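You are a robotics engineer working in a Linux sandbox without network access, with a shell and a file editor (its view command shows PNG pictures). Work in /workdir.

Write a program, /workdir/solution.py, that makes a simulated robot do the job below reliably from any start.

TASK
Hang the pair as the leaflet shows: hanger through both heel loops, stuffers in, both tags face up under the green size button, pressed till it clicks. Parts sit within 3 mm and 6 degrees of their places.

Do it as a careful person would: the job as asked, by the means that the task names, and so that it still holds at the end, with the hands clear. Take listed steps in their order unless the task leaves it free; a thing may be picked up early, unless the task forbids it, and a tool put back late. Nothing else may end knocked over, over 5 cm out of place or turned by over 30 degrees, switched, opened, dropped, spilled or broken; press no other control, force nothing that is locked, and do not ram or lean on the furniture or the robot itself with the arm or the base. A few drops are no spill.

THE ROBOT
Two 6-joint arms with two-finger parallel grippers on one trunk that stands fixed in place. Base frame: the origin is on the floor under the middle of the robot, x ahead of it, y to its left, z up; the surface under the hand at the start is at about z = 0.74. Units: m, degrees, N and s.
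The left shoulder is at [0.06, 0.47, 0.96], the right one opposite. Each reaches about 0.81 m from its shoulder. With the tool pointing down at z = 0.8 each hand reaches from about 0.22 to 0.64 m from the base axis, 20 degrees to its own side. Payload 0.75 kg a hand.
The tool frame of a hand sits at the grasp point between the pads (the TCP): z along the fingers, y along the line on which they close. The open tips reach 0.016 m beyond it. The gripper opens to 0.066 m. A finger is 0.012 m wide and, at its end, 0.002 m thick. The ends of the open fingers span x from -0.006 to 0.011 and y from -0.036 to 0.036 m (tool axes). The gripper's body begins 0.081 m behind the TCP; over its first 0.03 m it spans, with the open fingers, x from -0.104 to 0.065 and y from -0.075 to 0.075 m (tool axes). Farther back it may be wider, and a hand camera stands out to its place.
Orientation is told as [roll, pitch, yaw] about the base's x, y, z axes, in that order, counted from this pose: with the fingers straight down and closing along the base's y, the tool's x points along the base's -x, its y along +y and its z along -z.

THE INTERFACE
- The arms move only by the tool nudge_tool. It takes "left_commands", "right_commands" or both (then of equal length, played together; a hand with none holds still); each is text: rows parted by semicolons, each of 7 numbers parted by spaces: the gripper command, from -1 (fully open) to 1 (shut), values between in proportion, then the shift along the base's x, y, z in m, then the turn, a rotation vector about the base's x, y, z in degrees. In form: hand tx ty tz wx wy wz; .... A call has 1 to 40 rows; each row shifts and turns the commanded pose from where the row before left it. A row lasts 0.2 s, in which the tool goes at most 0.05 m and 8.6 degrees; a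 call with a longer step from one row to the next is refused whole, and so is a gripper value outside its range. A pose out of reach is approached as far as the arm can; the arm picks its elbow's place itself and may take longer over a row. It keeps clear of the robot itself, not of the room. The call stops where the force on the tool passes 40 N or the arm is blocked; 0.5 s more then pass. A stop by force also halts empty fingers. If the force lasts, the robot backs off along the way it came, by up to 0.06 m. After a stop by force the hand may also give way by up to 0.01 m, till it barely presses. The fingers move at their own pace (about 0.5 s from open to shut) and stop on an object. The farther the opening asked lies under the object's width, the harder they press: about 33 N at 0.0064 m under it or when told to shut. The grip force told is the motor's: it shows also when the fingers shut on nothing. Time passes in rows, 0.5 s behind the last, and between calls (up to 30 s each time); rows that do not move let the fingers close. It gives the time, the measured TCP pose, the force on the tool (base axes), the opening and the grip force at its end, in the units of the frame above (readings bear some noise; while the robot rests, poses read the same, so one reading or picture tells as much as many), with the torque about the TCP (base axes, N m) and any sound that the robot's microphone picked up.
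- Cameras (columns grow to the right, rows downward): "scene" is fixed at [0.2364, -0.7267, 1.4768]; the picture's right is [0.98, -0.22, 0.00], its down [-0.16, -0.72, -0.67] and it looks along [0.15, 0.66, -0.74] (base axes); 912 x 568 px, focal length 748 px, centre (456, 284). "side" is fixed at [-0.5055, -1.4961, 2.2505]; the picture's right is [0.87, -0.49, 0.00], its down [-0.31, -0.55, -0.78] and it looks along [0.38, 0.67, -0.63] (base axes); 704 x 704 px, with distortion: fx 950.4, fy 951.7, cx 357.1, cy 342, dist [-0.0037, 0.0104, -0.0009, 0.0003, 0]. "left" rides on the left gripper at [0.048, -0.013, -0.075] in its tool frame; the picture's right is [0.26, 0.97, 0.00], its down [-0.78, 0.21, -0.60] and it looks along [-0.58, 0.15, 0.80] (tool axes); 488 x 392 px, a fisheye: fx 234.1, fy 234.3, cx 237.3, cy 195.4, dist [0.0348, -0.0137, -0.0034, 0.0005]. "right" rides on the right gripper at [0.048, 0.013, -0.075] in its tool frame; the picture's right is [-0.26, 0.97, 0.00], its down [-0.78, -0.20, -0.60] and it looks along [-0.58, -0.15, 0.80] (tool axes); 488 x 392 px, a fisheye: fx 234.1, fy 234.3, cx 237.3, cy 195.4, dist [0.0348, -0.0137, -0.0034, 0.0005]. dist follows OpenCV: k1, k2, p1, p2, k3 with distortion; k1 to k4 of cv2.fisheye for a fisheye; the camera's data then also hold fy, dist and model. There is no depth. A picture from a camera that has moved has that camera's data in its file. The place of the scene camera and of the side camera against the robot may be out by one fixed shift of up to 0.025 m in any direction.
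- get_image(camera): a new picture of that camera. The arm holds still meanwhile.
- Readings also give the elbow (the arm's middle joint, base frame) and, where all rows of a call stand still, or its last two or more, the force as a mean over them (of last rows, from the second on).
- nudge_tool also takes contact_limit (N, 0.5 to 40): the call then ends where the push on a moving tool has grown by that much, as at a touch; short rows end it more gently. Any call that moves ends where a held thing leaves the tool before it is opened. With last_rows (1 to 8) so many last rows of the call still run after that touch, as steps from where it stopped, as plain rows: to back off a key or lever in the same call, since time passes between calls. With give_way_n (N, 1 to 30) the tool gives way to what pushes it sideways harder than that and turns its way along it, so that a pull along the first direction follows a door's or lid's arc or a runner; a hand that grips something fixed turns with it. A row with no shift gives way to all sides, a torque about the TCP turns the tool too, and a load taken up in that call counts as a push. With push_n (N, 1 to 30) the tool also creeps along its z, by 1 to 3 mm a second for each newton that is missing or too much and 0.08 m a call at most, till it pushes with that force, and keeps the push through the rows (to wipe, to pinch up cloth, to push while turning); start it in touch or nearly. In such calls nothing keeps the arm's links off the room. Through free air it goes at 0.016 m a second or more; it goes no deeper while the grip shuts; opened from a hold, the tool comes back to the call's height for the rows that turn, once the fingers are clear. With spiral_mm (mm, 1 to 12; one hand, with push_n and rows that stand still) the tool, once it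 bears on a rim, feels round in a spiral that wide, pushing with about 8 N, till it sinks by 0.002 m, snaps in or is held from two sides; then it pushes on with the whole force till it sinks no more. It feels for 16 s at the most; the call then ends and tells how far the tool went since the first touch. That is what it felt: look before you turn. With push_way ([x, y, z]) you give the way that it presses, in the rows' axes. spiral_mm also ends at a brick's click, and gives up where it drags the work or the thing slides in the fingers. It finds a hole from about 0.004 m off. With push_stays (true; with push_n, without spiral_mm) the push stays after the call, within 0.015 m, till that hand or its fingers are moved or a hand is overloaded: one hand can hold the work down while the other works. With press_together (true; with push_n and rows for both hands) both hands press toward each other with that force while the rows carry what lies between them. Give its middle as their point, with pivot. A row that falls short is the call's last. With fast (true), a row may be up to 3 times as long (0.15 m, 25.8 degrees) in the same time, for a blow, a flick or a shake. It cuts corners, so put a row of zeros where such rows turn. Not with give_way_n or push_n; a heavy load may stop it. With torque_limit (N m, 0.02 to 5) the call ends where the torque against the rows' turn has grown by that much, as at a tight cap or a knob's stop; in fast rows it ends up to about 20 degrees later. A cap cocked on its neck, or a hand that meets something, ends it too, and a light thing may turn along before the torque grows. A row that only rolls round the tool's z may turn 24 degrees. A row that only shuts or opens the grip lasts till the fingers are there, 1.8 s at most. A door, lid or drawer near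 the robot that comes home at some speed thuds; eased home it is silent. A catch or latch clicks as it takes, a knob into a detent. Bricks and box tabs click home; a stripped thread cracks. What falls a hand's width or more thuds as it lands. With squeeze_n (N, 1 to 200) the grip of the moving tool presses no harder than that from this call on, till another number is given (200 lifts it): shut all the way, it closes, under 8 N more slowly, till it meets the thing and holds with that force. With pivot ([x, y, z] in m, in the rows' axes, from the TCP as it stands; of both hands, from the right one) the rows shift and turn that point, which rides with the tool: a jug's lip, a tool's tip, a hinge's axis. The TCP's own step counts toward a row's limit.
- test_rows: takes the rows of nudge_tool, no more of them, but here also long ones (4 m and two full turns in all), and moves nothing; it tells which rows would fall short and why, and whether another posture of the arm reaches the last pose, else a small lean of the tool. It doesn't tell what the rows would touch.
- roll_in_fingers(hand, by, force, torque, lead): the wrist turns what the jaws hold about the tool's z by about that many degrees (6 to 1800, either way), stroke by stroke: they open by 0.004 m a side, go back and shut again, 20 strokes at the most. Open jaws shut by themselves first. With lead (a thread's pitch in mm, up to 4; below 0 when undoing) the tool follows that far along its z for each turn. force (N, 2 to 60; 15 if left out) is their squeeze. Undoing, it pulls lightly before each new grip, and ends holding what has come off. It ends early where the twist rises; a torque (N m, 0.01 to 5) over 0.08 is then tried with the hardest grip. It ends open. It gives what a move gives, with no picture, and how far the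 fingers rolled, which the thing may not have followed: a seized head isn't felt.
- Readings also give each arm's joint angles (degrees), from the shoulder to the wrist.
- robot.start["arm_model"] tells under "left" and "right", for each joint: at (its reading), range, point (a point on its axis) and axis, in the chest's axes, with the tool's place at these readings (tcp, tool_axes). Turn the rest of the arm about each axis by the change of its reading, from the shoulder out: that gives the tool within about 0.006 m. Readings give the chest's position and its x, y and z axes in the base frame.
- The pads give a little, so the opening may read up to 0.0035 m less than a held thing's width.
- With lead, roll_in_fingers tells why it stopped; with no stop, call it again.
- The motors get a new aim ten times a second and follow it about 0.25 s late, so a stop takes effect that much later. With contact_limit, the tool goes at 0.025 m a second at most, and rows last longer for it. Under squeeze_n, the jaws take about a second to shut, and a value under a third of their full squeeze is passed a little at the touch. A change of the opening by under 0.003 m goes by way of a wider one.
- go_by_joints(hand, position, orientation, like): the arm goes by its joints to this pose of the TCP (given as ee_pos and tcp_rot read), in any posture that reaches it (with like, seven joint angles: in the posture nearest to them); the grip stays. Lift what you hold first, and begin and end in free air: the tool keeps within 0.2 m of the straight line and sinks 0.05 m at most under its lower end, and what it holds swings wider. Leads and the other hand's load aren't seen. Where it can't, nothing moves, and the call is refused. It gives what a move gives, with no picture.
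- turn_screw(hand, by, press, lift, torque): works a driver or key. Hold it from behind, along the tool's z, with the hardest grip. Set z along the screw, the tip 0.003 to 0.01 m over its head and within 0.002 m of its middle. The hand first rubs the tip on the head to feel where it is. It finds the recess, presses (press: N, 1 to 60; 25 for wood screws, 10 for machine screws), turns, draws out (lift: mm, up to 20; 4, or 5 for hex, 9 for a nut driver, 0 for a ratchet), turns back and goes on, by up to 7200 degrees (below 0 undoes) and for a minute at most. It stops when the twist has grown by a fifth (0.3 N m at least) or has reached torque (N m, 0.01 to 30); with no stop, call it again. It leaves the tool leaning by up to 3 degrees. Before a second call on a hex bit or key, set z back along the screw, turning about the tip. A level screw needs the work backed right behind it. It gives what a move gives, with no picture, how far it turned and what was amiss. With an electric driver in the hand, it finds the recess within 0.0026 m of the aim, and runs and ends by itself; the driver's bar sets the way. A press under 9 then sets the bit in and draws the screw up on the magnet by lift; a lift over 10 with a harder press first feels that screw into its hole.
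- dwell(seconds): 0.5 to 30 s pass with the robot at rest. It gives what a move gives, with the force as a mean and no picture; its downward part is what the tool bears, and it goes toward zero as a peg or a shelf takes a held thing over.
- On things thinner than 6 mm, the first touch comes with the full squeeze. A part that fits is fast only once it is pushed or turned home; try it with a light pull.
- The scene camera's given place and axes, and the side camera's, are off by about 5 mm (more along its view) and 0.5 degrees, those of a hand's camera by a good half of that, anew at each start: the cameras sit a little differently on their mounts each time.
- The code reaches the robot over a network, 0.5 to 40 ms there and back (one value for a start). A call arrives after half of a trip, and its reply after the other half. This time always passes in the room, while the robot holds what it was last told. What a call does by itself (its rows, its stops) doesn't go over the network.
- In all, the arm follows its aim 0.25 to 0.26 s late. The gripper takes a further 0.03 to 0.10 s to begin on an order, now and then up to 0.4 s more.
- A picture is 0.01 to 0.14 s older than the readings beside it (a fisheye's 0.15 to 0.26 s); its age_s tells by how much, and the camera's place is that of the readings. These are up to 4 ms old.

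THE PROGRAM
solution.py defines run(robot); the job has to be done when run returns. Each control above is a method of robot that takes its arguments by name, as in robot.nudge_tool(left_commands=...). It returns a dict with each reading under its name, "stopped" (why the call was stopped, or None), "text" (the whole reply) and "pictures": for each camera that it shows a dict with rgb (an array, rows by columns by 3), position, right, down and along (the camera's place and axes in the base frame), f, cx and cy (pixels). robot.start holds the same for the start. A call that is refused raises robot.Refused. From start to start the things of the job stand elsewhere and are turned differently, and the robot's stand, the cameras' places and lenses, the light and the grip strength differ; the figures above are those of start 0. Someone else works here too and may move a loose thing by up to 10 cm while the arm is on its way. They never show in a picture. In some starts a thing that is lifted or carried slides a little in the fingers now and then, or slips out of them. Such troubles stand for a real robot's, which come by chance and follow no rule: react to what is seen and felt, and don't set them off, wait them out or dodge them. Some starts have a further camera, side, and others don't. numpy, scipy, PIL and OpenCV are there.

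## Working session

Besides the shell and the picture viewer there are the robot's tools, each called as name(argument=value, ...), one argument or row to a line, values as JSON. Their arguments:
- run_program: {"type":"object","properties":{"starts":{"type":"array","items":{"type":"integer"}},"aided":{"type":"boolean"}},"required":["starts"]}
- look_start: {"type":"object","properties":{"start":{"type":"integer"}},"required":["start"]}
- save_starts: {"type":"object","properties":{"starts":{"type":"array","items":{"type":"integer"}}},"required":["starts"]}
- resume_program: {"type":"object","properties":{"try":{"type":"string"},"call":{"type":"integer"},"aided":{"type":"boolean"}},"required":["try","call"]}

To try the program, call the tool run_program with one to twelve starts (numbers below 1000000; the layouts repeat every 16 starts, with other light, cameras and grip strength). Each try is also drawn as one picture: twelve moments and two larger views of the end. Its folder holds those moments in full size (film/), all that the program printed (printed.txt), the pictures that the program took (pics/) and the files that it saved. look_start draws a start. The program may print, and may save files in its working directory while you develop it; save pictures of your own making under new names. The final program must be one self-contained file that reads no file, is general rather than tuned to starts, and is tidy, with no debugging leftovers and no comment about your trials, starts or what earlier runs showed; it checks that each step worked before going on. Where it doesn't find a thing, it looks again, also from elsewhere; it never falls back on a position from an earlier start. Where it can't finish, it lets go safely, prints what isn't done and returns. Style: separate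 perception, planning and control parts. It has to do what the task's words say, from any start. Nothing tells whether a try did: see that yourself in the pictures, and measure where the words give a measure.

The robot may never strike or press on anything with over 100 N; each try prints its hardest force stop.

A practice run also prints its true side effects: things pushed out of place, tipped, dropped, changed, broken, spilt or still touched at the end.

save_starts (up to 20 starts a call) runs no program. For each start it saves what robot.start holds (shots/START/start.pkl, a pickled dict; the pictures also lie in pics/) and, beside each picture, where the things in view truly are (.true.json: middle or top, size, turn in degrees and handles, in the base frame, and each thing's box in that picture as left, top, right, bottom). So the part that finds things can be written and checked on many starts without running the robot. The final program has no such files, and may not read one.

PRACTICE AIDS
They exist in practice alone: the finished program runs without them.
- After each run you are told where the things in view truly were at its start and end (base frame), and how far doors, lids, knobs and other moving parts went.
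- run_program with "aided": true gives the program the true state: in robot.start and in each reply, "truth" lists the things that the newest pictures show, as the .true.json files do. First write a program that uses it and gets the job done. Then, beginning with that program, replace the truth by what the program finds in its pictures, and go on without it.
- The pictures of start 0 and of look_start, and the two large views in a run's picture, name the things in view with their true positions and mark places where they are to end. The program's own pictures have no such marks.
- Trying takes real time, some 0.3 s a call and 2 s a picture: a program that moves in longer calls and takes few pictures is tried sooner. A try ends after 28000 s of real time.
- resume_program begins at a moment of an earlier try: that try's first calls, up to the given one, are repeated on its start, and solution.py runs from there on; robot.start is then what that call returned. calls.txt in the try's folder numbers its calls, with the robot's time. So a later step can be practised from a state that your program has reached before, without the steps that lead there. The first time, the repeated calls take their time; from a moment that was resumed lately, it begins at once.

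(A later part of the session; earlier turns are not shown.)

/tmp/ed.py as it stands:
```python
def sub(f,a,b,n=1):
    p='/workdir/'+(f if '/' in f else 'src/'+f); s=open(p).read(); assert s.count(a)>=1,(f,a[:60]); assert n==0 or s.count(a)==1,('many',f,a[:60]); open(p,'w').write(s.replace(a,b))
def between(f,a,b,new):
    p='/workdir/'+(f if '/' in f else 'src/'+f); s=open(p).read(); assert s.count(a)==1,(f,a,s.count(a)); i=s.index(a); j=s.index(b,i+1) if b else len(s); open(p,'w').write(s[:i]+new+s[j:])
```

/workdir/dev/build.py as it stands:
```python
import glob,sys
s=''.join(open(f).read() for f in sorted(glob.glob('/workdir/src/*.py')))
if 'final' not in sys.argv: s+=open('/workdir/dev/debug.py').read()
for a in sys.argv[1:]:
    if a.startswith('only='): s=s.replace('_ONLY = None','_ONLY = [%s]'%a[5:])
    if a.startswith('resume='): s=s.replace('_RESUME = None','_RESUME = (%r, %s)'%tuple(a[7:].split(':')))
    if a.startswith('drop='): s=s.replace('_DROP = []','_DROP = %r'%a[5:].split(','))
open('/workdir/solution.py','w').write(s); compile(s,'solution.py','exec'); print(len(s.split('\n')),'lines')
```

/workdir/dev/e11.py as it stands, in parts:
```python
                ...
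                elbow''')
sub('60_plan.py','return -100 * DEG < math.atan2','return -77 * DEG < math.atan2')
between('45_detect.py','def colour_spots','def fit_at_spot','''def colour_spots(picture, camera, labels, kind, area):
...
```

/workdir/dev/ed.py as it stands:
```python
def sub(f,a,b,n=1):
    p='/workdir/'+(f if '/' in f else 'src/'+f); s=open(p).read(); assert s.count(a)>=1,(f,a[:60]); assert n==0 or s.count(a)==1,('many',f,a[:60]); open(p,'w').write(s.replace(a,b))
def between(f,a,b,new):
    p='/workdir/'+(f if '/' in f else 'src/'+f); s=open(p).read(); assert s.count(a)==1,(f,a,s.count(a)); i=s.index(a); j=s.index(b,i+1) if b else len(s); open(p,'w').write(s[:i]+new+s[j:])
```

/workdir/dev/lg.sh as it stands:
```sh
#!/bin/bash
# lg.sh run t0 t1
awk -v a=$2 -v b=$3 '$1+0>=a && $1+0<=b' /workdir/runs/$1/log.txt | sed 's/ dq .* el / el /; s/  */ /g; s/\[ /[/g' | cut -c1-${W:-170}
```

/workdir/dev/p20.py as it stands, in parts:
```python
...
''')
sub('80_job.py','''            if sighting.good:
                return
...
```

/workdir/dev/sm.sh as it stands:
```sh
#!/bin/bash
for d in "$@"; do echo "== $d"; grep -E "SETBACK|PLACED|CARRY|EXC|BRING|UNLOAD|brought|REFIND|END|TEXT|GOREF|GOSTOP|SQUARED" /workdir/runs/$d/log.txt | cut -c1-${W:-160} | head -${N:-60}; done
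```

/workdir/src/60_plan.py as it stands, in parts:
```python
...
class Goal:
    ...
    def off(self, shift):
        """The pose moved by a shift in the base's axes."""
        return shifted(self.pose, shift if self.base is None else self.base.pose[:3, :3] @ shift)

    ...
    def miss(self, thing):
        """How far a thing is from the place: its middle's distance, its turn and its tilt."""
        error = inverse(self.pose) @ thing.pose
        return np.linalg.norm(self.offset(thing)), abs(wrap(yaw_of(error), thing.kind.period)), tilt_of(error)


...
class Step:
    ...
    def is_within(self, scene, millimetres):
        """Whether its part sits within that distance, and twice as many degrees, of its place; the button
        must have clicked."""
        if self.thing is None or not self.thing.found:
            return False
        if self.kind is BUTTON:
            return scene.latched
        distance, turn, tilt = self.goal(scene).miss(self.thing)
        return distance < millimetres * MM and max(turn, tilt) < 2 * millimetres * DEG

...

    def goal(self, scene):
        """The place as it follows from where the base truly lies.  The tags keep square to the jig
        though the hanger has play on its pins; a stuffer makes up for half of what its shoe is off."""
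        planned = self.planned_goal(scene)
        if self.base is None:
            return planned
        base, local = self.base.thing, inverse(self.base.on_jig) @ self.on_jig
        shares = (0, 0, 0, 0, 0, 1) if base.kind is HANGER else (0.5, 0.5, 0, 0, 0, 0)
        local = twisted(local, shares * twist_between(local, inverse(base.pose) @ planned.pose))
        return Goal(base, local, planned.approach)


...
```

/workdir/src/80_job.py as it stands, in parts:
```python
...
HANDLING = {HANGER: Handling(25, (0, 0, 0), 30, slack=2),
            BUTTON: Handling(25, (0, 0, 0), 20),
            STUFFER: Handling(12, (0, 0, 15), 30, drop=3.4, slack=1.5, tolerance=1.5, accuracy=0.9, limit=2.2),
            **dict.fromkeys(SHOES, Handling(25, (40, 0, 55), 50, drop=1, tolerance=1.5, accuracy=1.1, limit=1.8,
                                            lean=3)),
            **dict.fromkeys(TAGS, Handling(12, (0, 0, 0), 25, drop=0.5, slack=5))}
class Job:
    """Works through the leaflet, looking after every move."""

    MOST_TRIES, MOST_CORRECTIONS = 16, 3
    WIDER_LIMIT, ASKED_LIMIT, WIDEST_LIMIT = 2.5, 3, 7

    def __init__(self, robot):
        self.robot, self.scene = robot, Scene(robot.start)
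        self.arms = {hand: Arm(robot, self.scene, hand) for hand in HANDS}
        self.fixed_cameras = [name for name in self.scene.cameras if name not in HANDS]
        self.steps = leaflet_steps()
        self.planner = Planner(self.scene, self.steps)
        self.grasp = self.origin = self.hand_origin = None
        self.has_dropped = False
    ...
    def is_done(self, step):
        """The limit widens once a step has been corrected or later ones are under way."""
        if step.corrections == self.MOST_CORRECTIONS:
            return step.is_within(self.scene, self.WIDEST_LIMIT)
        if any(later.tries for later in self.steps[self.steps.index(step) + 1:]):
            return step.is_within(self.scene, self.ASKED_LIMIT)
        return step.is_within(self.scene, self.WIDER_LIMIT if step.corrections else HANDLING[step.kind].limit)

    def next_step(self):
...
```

View /workdir/runs/039_start1045/film.png

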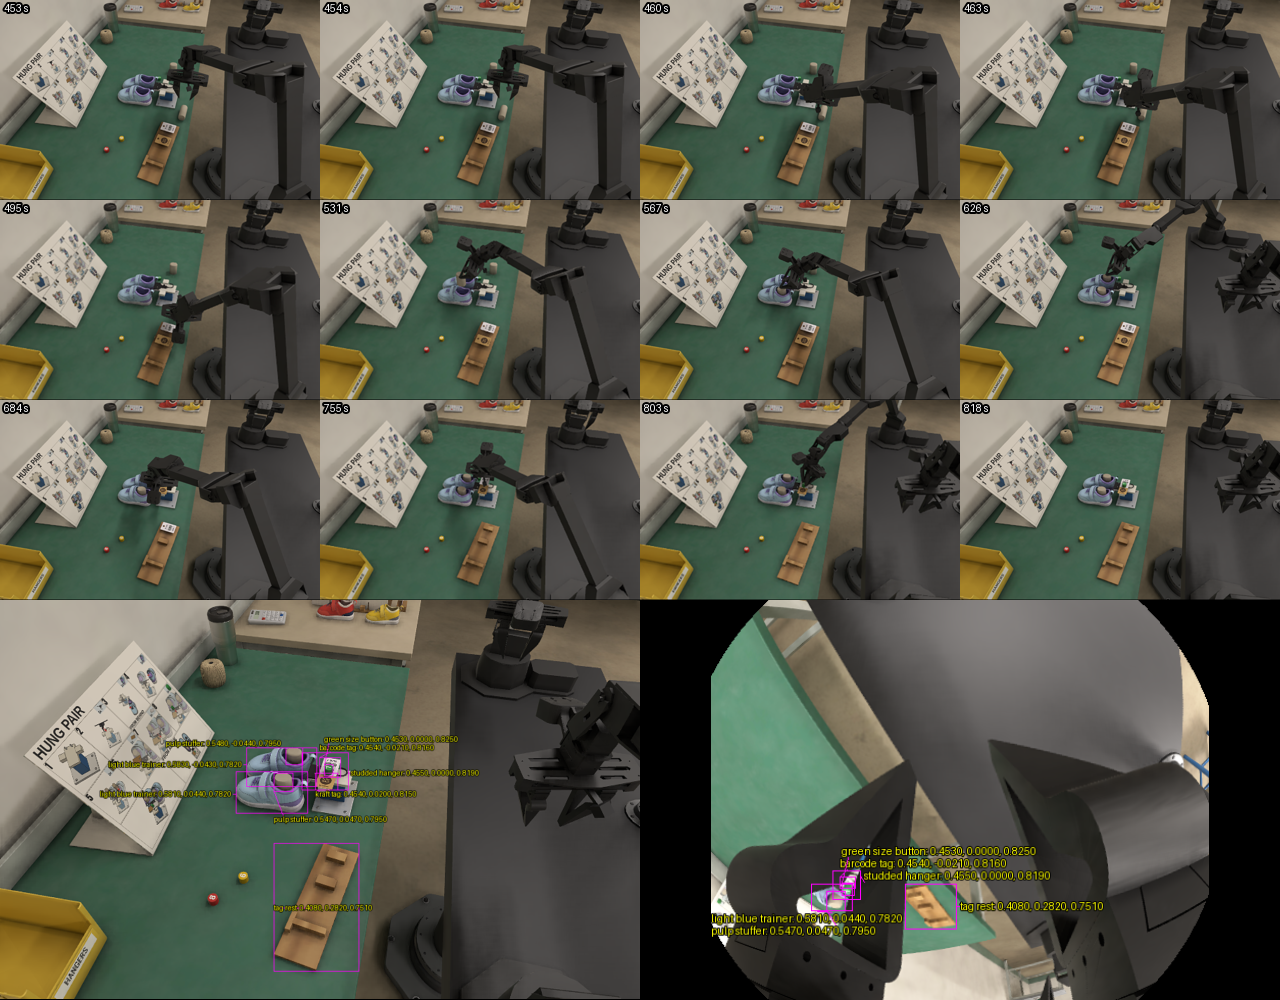

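```bash
cd /workdir/dev; cat bel.py; python bel.py $(ls ../runs | grep "^03[67]_") 2>&1 | cut -c1-160
```

```text
# bel.py RUN... believed end state of stuffers and shoes in the bar frame
from cmp import *
import re
for run in sys.argv[1:]:
    run=os.path.basename(run); fs=sorted(glob.glob(f'/workdir/runs/{run}/st/*.pkl')); sc=restore(run,int(fs[-1][-7:-4]))[0]
    J=inverse(sc.one(JIG).pose@place(18,0,0)); s=run[4:]
    for t in sorted(sc.all(STUFFER),key=lambda t:-t.middle[1]):
        P=J@t.pose; s+=' | stuf %s tip %s'%(np.round(apply(J,t.middle)[:2]/MM,1),np.round(P[:2,2]/DEG,1))
    for k in SHOES: t=sc.one(k); s+=' | shoe %s %.1f'%(np.round(apply(J@t.pose,[.0823,0,0])[:2]/MM,1),yaw_of(J@t.pose)/DEG)
    print(s)
    if os.environ.get('V'):
        L=open(f'/workdir/runs/{run}/log.txt').read().split('\n'); on=False
        for l in L:
            if 'CARRY' in l: on='stuffer' in l and 'final' in l
            if on and re.search('CARRY|brought|PLACED',l): print('    ',re.sub(r' +',' ',l)[:105])
start1036 | stuf [47.  43.5] tip [1.5 2. ] | stuf [ 47.  -43.5] tip [ 1.3 -1.8] | shoe [82.8 42.4] 0.9 | shoe [ 81.6 -41.4] -0.4
start1037 | stuf [47.8 44.8] tip [1.8 2. ] | stuf [ 46.2 -41.2] tip [1.6 2.3] | shoe [83.1 43.7] -0.2 | shoe [ 81.1 -42.6] 0.1
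start1038 | stuf [47.2 43.9] tip [1.1 0.8] | stuf [ 47.7 -42.3] tip [1.4 1.5] | shoe [82.4 42.1] 0.7 | shoe [ 82.3 -43.5] 0.7
start1039 | stuf [48.4 42.9] tip [2.  1.1] | stuf [ 47.8 -44.2] tip [ 2.2 -1.9] | shoe [82.2 41.7] 1.5 | shoe [ 83.  -42.6] 1.2
start1040 | stuf [48.5 44.1] tip [1.5 1.5] | stuf [ 47.4 -44.5] tip [ 1.4 -1.8] | shoe [82.6 42.1] 0.3 | shoe [ 81.  -42.7] 0.3
start1041 | stuf [47.7 43.8] tip [1.5 2. ] | stuf [ 47.9 -41.8] tip [1.7 2.1] | shoe [82.4 43.2] 0.4 | shoe [ 82.5 -42.6] 0.5
start1042 | stuf [48.4 44.3] tip [2.3 1.7] | stuf [ 46.4 -43.7] tip [ 2.2 -2.2] | shoe [83.4 42.4] 0.3 | shoe [ 81.7 -43.1] 0.1
start1043 | stuf [47.6 44.3] tip [1.7 1.6] | stuf [ 47.3 -44.3] tip [ 1.6 -1.8] | shoe [82.  42.1] -0.1 | shoe [ 82.  -42.7] -0.3
start1044 | stuf [46.6 44.1] tip [1.7 0.9] | stuf [ 47.8 -43.6] tip [ 1.7 -2.4] | shoe [82.3 42.3] 0.6 | shoe [ 82.8 -42. ] -0.1
start1045 | stuf [ -61.3 -128.4] tip [0.1 0.2] | stuf [ -54.9 -191.6] tip [0. 0.] | shoe [  14. -290.] 174.8 | shoe [ -36.3 -431.5] -68.5
start1046 | stuf [47.5 44.7] tip [1.7 2.5] | stuf [ 48.4 -41.6] tip [ 1.6 -1.9] | shoe [82.3 43.3] 0.7 | shoe [ 82.5 -41.6] -0.8
start1047 | stuf [47.9 45.2] tip [1.9 2.4] | stuf [ 47.2 -42.6] tip [ 1.4 -1.9] | shoe [81.9 43.9] 0.2 | shoe [ 82.5 -40.6] -0.3
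start1045 | stuf [-149.7   99.9] tip [  1.8 -15.2] | stuf [ -55.2 -191.9] tip [-0.1  0.3] | shoe [81.9 43.4] -1.5 | shoe [ 82.2 -43.1] 0.9
start1048 | stuf [47.5 43.8] tip [1.4 1.9] | stuf [ 47.4 -44.2] tip [ 1.7 -2.1] | shoe [82. 43.] 0.2 | shoe [ 82.6 -42.3] -0.4
start1049 | stuf [48.8 42.8] tip [ 1.6 -0.7] | stuf [ 47.3 -44.2] tip [ 2.6 -2.7] | shoe [82.9 43.1] 0.2 | shoe [ 82.3 -42.3] 0.0
start1050 | stuf [46.4 45.1] tip [2.9 2.8] | stuf [ 46.8 -44. ] tip [ 2.9 -2.1] | shoe [80.8 43.6] 0.0 | shoe [ 82.3 -41.9] 0.2
start1051 | stuf [47.5 43.2] tip [1.5 0.3] | stuf [ 47.2 -41.5] tip [1.4 1.9] | shoe [82.1 41.3] 0.5 | shoe [ 82.  -42.7] -0.1
start1052 | stuf [47.5 44.9] tip [1.7 1.8] | stuf [ 47.5 -43.5] tip [ 1.4 -1.9] | shoe [83.2 43.6] 1.3 | shoe [ 81.1 -41.8] -0.2
start1053 | stuf [47.4 42.1] tip [ 2.1 -2.2] | stuf [ 46.  -41.7] tip [1.7 2. ] | shoe [82.7 43.5] 0.3 | shoe [ 81.8 -42.9] 0.1
start1054 | stuf [47.7 44.4] tip [1.3 2.3] | stuf [ 47.5 -44.6] tip [ 1.5 -1.5] | shoe [82.9 42.8] 0.5 | shoe [ 82.9 -43.4] 0.4
start1055 | stuf [48.7 41.1] tip [ 1.5 -2.3] | stuf [ 48.4 -45.6] tip [ 1.8 -2.1] | shoe [81.5 42.1] -0.3 | shoe [ 83.  -43.2] 0.6
start1056 | stuf [48.7 44.7] tip [1.8 2.2] | stuf [ 47.6 -44.6] tip [ 1.6 -1.6] | shoe [81.8 43.2] 0.1 | shoe [ 82.4 -42.5] 0.3
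start1057 | stuf [48.5 44.4] tip [1.4 2.2] | stuf [ 48.1 -42.4] tip [1.4 0.6] | shoe [83.1 43.6] 0.3 | shoe [ 82.3 -42.6] -0.2
start1058 | stuf [49.  43.8] tip [2.2 2.2] | stuf [ 46.9 -43.9] tip [ 2.  -1.2] | shoe [83.3 42.5] 0.3 | shoe [ 81.5 -41.3] 0.5
```

```bash
cd /workdir/dev; cat > p22.py <<'E'
from ed import *
sub('60_plan.py','''        """Whether its part sits within that distance, and twice as many degrees, of its place; the button
        must have clicked."""''','''        """Whether its part sits within that distance, and twice as many degrees, of its place, be that told
        from a shoe or from the jig; the button must have clicked."""''')
sub('60_plan.py','''        distance, turn, tilt = self.goal(scene).miss(self.thing)
''','''        distance, turn, tilt = np.max([self.goal(scene, share).miss(self.thing) for share in (0, 1)], axis=0)
''')
sub('60_plan.py','''    def goal(self, scene):
        """The place as it follows from where the base truly lies.  The tags keep square to the jig
        though the hanger has play on its pins; a stuffer makes up for half of what its shoe is off."""''','''    def goal(self, scene, share=0.5):
        """The place as it follows from where the base truly lies.  The tags keep square to the jig
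        though the hanger has play on its pins; a stuffer makes up for a share of what its shoe is off."""''')
sub('60_plan.py','(0.5, 0.5, 0, 0, 0, 0)','(share, share, 0, 0, 0, 0)')
sub('80_job.py','accuracy=0.9, limit=2.2)','accuracy=0.9, limit=2.6)')
sub('80_job.py','''    WIDER_LIMIT, ASKED_LIMIT, WIDEST_LIMIT = 2.5, 3, 7
''','''    ASKED_LIMIT, WIDEST_LIMIT = 3, 7
''')
sub('80_job.py','''        return step.is_within(self.scene, self.WIDER_LIMIT if step.corrections else HANDLING[step.kind].limit)
''','''        limit = HANDLING[step.kind].limit
        return step.is_within(self.scene, (limit + self.ASKED_LIMIT) / 2 if step.corrections else limit)
''')
E
python p22.py; python build.py; cd ..; dev/sm.sh 037_start1049 | cut -c1-220 | head -24;  dev/lg.sh 037_start1049 80 112 | cut -c1-260
```

```text
3041 lines
== 037_start1049
  18.7 CARRY hanger left final tip [-28.   0.   9.] lean 25b roll 0 cost 3.1 from [401. 267. 762.] -2 to [432. -45. 810.] -0 call 9
  52.8   brought hanger 0.6 mm 2.6 0.3 deg [0.17 0.67 0.14] el 67
  56.0 PLACED hanger 0.6 mm 2.6 0.6 deg [ 0.05  0.59 -0.44]
  56.0 CARRY right shoe right aside tip [64.  0. 48.] lean 20b roll 0 cost 3.7 from [ 508. -166.  740.] 76 to [ 460. -215.  740.] -158 call 36
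  93.2    TEXT stopped in row 10 (right hand): the held thing left the tool; the commanded pose is now the measured one []
  93.9   BRINGFAIL the right arm was stopped: stopped in row 10 (right hand): the held thing left the tool; the commanded pose is now the measured one
  94.9 SETBACK left shoe : the right shoe has slipped
  94.9 UNLOAD right shoe
 113.2 CARRY right shoe right aside tip [56.  0. 48.] lean 20c roll 0 cost 4.2 from [ 518. -188.  740.] 81 to [ 410. -215.  740.] -67 call 71
 171.6   brought right shoe 2.0 mm 0.0 0.4 deg [ 0.62 -0.54  1.81] el 98
 175.3 PLACED right shoe 0.5 mm 0.4 0.2 deg [ 0.52  0.42 -0.36]
 175.3 CARRY left shoe right final tip [42.  0. 55.] lean 30c roll 5 cost 10.3 from [ 549. -292.  740.] -34 to [455.  -0. 740.] 1 call 106
 220.8   brought left shoe 1.9 mm 0.3 0.5 deg [-0.84  0.59  1.06] el 64
 232.3   brought left shoe 1.4 mm 0.3 0.7 deg [-0.11  0.19  0.63] el 65
 236.8 PLACED left shoe 0.6 mm 0.5 0.3 deg [ 0.31 -0.34  0.14]
 236.8 CARRY right shoe right final tip [64.  0. 48.] lean 30c roll 0 cost 2.3 from [ 411. -214.  741.] -67 to [457. -85. 740.] 1 call 152
 276.8   brought right shoe 1.2 mm 0.4 0.2 deg [0.02 0.38 1.01] el 74
 280.6 PLACED right shoe 0.2 mm 0.4 0.3 deg [ 0.32  0.78 -0.21]
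 280.6 CARRY stuffer right final tip [ 0.  0. 52.] lean 40c roll 0 cost 5.7 from [ 560. -472.  740.] 65 to [503.   1. 764.] 1 call 184
 315.8   brought stuffer 3.6 mm 0.1 0.3 deg [0.25 0.32 3.56] el 53
 319.8 PLACED stuffer 1.0 mm 0.3 1.1 deg [ 0.73  0.1  -0.24]
 319.8 CARRY stuffer left aside tip [ 0.  0. 52.] lean 10b roll 0 cost 4.6 from [400.  35. 740.] 19 to [310.  30. 740.] 68 call 213
 379.4   brought stuffer 4.5 mm 0.2 0.5 deg [-0.37 -0.6   4.4 ] el 87
 81.0 mv r n1 2.5mm err [0.6 1.4 0.7] [0.3 -0.2 0. ] el 63 F [-11.7, -6.7, -0.9]
 82.3 mv r n1 1.6mm err [0.8 0.9 1.1] [0.1 -0.1 -0.1] el 63 F [-1.7, -0.1, -1.8]
 82.3 pic 16 call 45 right 0.2s han:0.59/260/0 jig:0.48/232/0 res:0.24/15/0! lef:0.64/76/1 stu:0.27/32/0! *rig:0.55/260/2
 82.3 steered [0.5 1.07 1.1 ] [-0.1 -0.21 -0. ]
 84.8 mv r n6 31.1mm err [1.4 -0.2 -0.6] [-0. -0.2 0. ] el 64 F [8.2, 5.7, -0.6]
 86.2 mv r n1 1.3mm err [-0.1 0.6 0. ] [-0. -0. 0.1] el 64 F [-5.4, -4.4, -0.7]
 86.2 pic 17 call 48 right 0.5s han:0.52/151/1 jig:0.46/205/1 lef:-0.17/12/0! stu:0.27/28/1 gre:0.22/24/0 *rig:0.43/244/3
 86.2 steered [-0.1 1.08 -0.46] [0.04 -0.06 0.33]
 88.0 shut 25 gap 54.7 22.4
 88.0 pic 18 call 50 right 0.5s *rig:0.45/228/2 han:0.51/176/2 jig:0.43/210/0 lef:-0.23/6/0! stu:0.31/29/0 gre:-0.42/1/0!
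 88.0 in hand [-1.62 -0.09 -0.18] [0.31 -0.05 0.47] gap 54.7
 90.3 mv r n3 25.0mm err [-0.2 -0.4 -2.6] [-0.1 0. -0.1] el 63 F [13.3, 8.4, -2.5]
 90.3 pic 19 call 52 right 0.2s *rig:0.46/224/0 han:0.58/260/1 jig:0.43/227/0 res:-0.16/13/0! lef:0.54/23/1 stu:0.29/32/0
 90.3 in hand [-1.68 -0.17 -0.12] [0.43 -0.09 0.54] gap 54.7
 93.2 TEXT stopped in row 10 (right hand): the held thing left the tool; the commanded pose is now the measured one []
 93.9 mv r n38 173.3mm err [116.5 125.3 97.7] [-3.9 -1.7 -125.6] el 54 F [-14.5, -8.6, -6.3]
 93.9 BRINGFAIL the right arm was stopped: stopped in row 10 (right hand): the held thing left the tool; the commanded pose is now the measured one
 94.9 shut 25 gap 0.0 0.1
 94.9 SETBACK left shoe : the right shoe has slipped
 94.9 UNLOAD right shoe
 95.8 shut 25 gap 0.0 0.1
 100.0 mv r n6 50.0mm err [1. 0.4 2. ] [-0.1 -0. 0.2] el 44 F [-6.5, -3.1, -4.0]
 100.9 pic 20 call 61 right 0.1s res:0.48/90/2 jig:0.47/225/1 han:0.57/234/2 lef:0.55/90/1 stu:0.41/46/2 bar:0.63/115/1 kra:0.64/106/0 stu:0.60/19/2
 100.9 pic 21 call 62 scene 0.2s lef:0.68/260/0 res:0.73/140/0 jig:0.73/260/0 han:0.77/159/0 stu:0.62/76/0 stu:0.44/23/0 bar:0.62/73/0 kra:0.54/103/0 gre:0.58/35/0 yel:0.
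 100.9 pic 22 call 63 side 0.2s res:0.66/68/0 lef:0.67/260/0 jig:0.70/222/0 han:0.68/139/0 stu:0.56/59/0 stu:0.33/18/0 bar:0.57/62/0 kra:0.50/91/0 gre:0.36/28/0 yel:0.51/
 100.9 discover right shoe ['right', 'scene', 'side'] True [518. -188. 740.] 81 tilt 1
 104.2 mv r n5 40.0mm err [-0.4 0. 1.9] [0.1 -0.2 0.2] el 32 F [-19.3, -10.9, -10.0]
```

```bash
cd /workdir; dev/lg.sh 037_start1045 56 135 | cut -c1-200 | grep -v "^ *[0-9.]* mv . n1 "
```

```text
 60.6 mv l n23 457.3mm err [-0.7 -2.1 1.1] [-0.3 0. -0.2] el 122 F [-1.0, 1.2, -4.0]
 68.3 mv r n29 598.9mm err [-0.8 2.7 6.1] [0.2 -0.5 0.3] el 31 F [-12.2, -12.9, -2.1]
 68.3 pic 16 call 42 right 0.1s *rig:0.56/170/2
 71.2 mv r n8 46.7mm err [-0.7 -1.3 -5.9] [-0.4 0.2 -0.1] el 38 F [20.0, 18.2, -3.1]
 72.3 TEXT stopped in row 3 (right hand): the force on the tool passed its limit at 40 N (the readings are from after the stop); the commanded pose is now the measured on
 73.0 steered [-0.09 -0.12 1.4 ] [0.19 -0.3 -0.27]
 73.0 SETBACK left shoe : the right arm was stopped: stopped in row 3 (right hand): the force on the tool passed its limit at 40 N (the readings are from after the stop);
 76.0 mv r n5 40.0mm err [-1.1 -0.8 -11.4] [-0.2 0.3 0.1] el 37 F [-0.2, -0.6, -2.0]
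 76.0 pic 17 call 48 scene 0.2s res:0.53/260/1 rig:0.69/260/0 jig:0.72/260/1 lef:0.66/90/0 han:0.67/156/1 kra:0.61/149/0 bar:0.66/137/0 stu:0.58/37/0 stu:0.54/36/0 red:0.
 76.0 CARRY right shoe right aside tip [38. 0. 51.] lean 45c roll 0 cost 23.4 from [590. -6. 740.] 29 to [360. -320. 740.] -45 call 48
 84.5 mv r n5 9.3mm err [-0.3 1.6 7.1] [0.3 -0.4 -0.1] el 32 F [-19.0, -15.2, -2.8]
 84.5 pic 18 call 50 right 0.1s *rig:0.52/177/0
 87.6 mv r n9 50.6mm err [0.2 1. 0.6] [0.1 -0.1 0.3] el 35 F [-19.0, -14.5, -1.1]
 87.6 pic 19 call 52 right 0.3s *rig:0.42/260/0
 87.6 steered [0.6 0.95 0.61] [0.05 -0.17 0.36]
 90.0 mv r n5 30.6mm err [-0.6 -0.3 -0.1] [-0. 0.1 0.1] el 36 F [-13.5, -11.2, -1.4]
 90.0 pic 20 call 54 right 0.3s *rig:0.40/260/5
 90.0 steered [0.09 0.67 0.74] [-0.15 0.17 0.15]
 91.4 shut 25 gap 54.6 22.6
 91.4 pic 21 call 56 right 0.5s *rig:0.41/247/7
 91.4 in hand [-0.85 0.04 1.88] [-2.93 -0.21 -2.94] gap 54.6
 94.3 mv r n3 25.0mm err [1.2 0.1 -0.1] [-0.1 -0.1 -0.1] el 36 F [-2.9, -3.5, -1.2]
 94.3 pic 22 call 59 right 0.3s *rig:0.42/241/1
 94.3 in hand [-0.8 0.15 1.78] [-3.06 -0.19 -3.09] gap 54.6
 104.5 mv r n29 421.3mm err [-0.3 -0. -0.3] [-0.4 0.3 -0.2] el 138 F [2.4, 2.2, -3.8]
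 104.5 pic 23 call 62 right 0.4s *rig:0.42/249/4 lef:0.54/198/5
 104.5 in hand [-0.6 0.28 1.59] [-3.1 0.37 -3.17] gap 54.6
 106.7 mv r n3 15.2mm err [-0.4 -2.1 -0.6] [0.1 0.2 -0.3] el 138 F [-0.7, -0.1, -2.4]
 108.7 pic 24 call 66 right 0.4s *rig:0.42/244/3 lef:0.48/186/5
 108.7 in hand [-0.49 0.35 1.52] [-3.15 0.85 -3.23] gap 54.6
 108.7 steered [0.38 -0.77 0.39] [0.95 0.29 0.06]
 110.4 pic 25 call 68 right 0.4s *rig:0.43/247/2 lef:0.49/173/3
 110.4 in hand [-0.4 0.4 1.53] [-3.16 1.28 -3.24] gap 54.6
 110.4 brought right shoe 1.8 mm 0.3 0.5 deg [0.03 0.65 1.99] el 138
 114.8 mv r n6 50.9mm err [-0.9 -0.9 0.3] [0.2 -0.2 -0.2] el 138 F [0.1, -1.6, -1.2]
 114.8 pic 26 call 72 right 0.1s lef:0.60/203/3 *rig:0.43/252/2
 114.8 PLACED right shoe 0.7 mm 0.4 0.1 deg [0.32 0.43 0.73]
 114.8 pic 27 call 73 scene 0.2s res:0.53/260/1 jig:0.72/259/1 lef:0.64/254/1 han:0.66/155/1 rig:0.66/208/3 kra:0.61/149/0 bar:0.66/137/0 stu:0.61/37/0 stu:0.52/34/0 red:
 114.8 CARRY left shoe right aside tip [64. 0. 48.] lean 0b roll 0 cost 12.0 from [596. -302. 740.] 174 to [360. -75. 740.] -90 call 73
 121.7 mv r n15 166.5mm err [-0. -1.2 -0.4] [-0.1 0. -0.1] el 74 F [-6.9, -3.5, -4.2]
 121.7 pic 28 call 76 right 0.1s rig:0.62/118/2 *lef:0.59/256/1
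 124.5 mv r n8 46.6mm err [-1.3 0.7 -2.5] [-0.1 0.3 0.1] el 75 F [-2.1, -0.3, -2.5]
 125.9 pic 29 call 79 right 0.1s rig:0.59/88/1 *lef:0.51/241/2
 125.9 steered [-0.18 0.7 -0.37] [0.35 -0.16 0.18]
 128.1 mv r n5 29.6mm err [-0.1 -0.2 -0.3] [-0.1 0.2 0.3] el 76 F [-2.6, -1.4, -2.9]
 128.1 pic 30 call 81 right 0.1s rig:0.55/83/1 *lef:0.46/236/1
 128.1 steered [-0.04 -0.01 -0.49] [-0.08 0.17 0.22]
 129.5 shut 25 gap 55.3 22.8
 129.5 pic 31 call 83 right 0.4s *lef:0.44/226/0 rig:0.56/81/1
 129.5 in hand [0.16 0.37 -0.28] [0.02 0.06 0.19] gap 55.3
 132.2 mv r n3 25.0mm err [2.3 0.6 5.1] [0.1 -0.4 -0.1] el 75 F [-8.5, -3.6, 1.7]
 132.2 BRINGFAIL the left shoe has slipped
 132.2 SETBACK left shoe : the left shoe has slipped
 132.2 UNLOAD left shoe
 133.6 shut 25 gap 0.1 8.9
```

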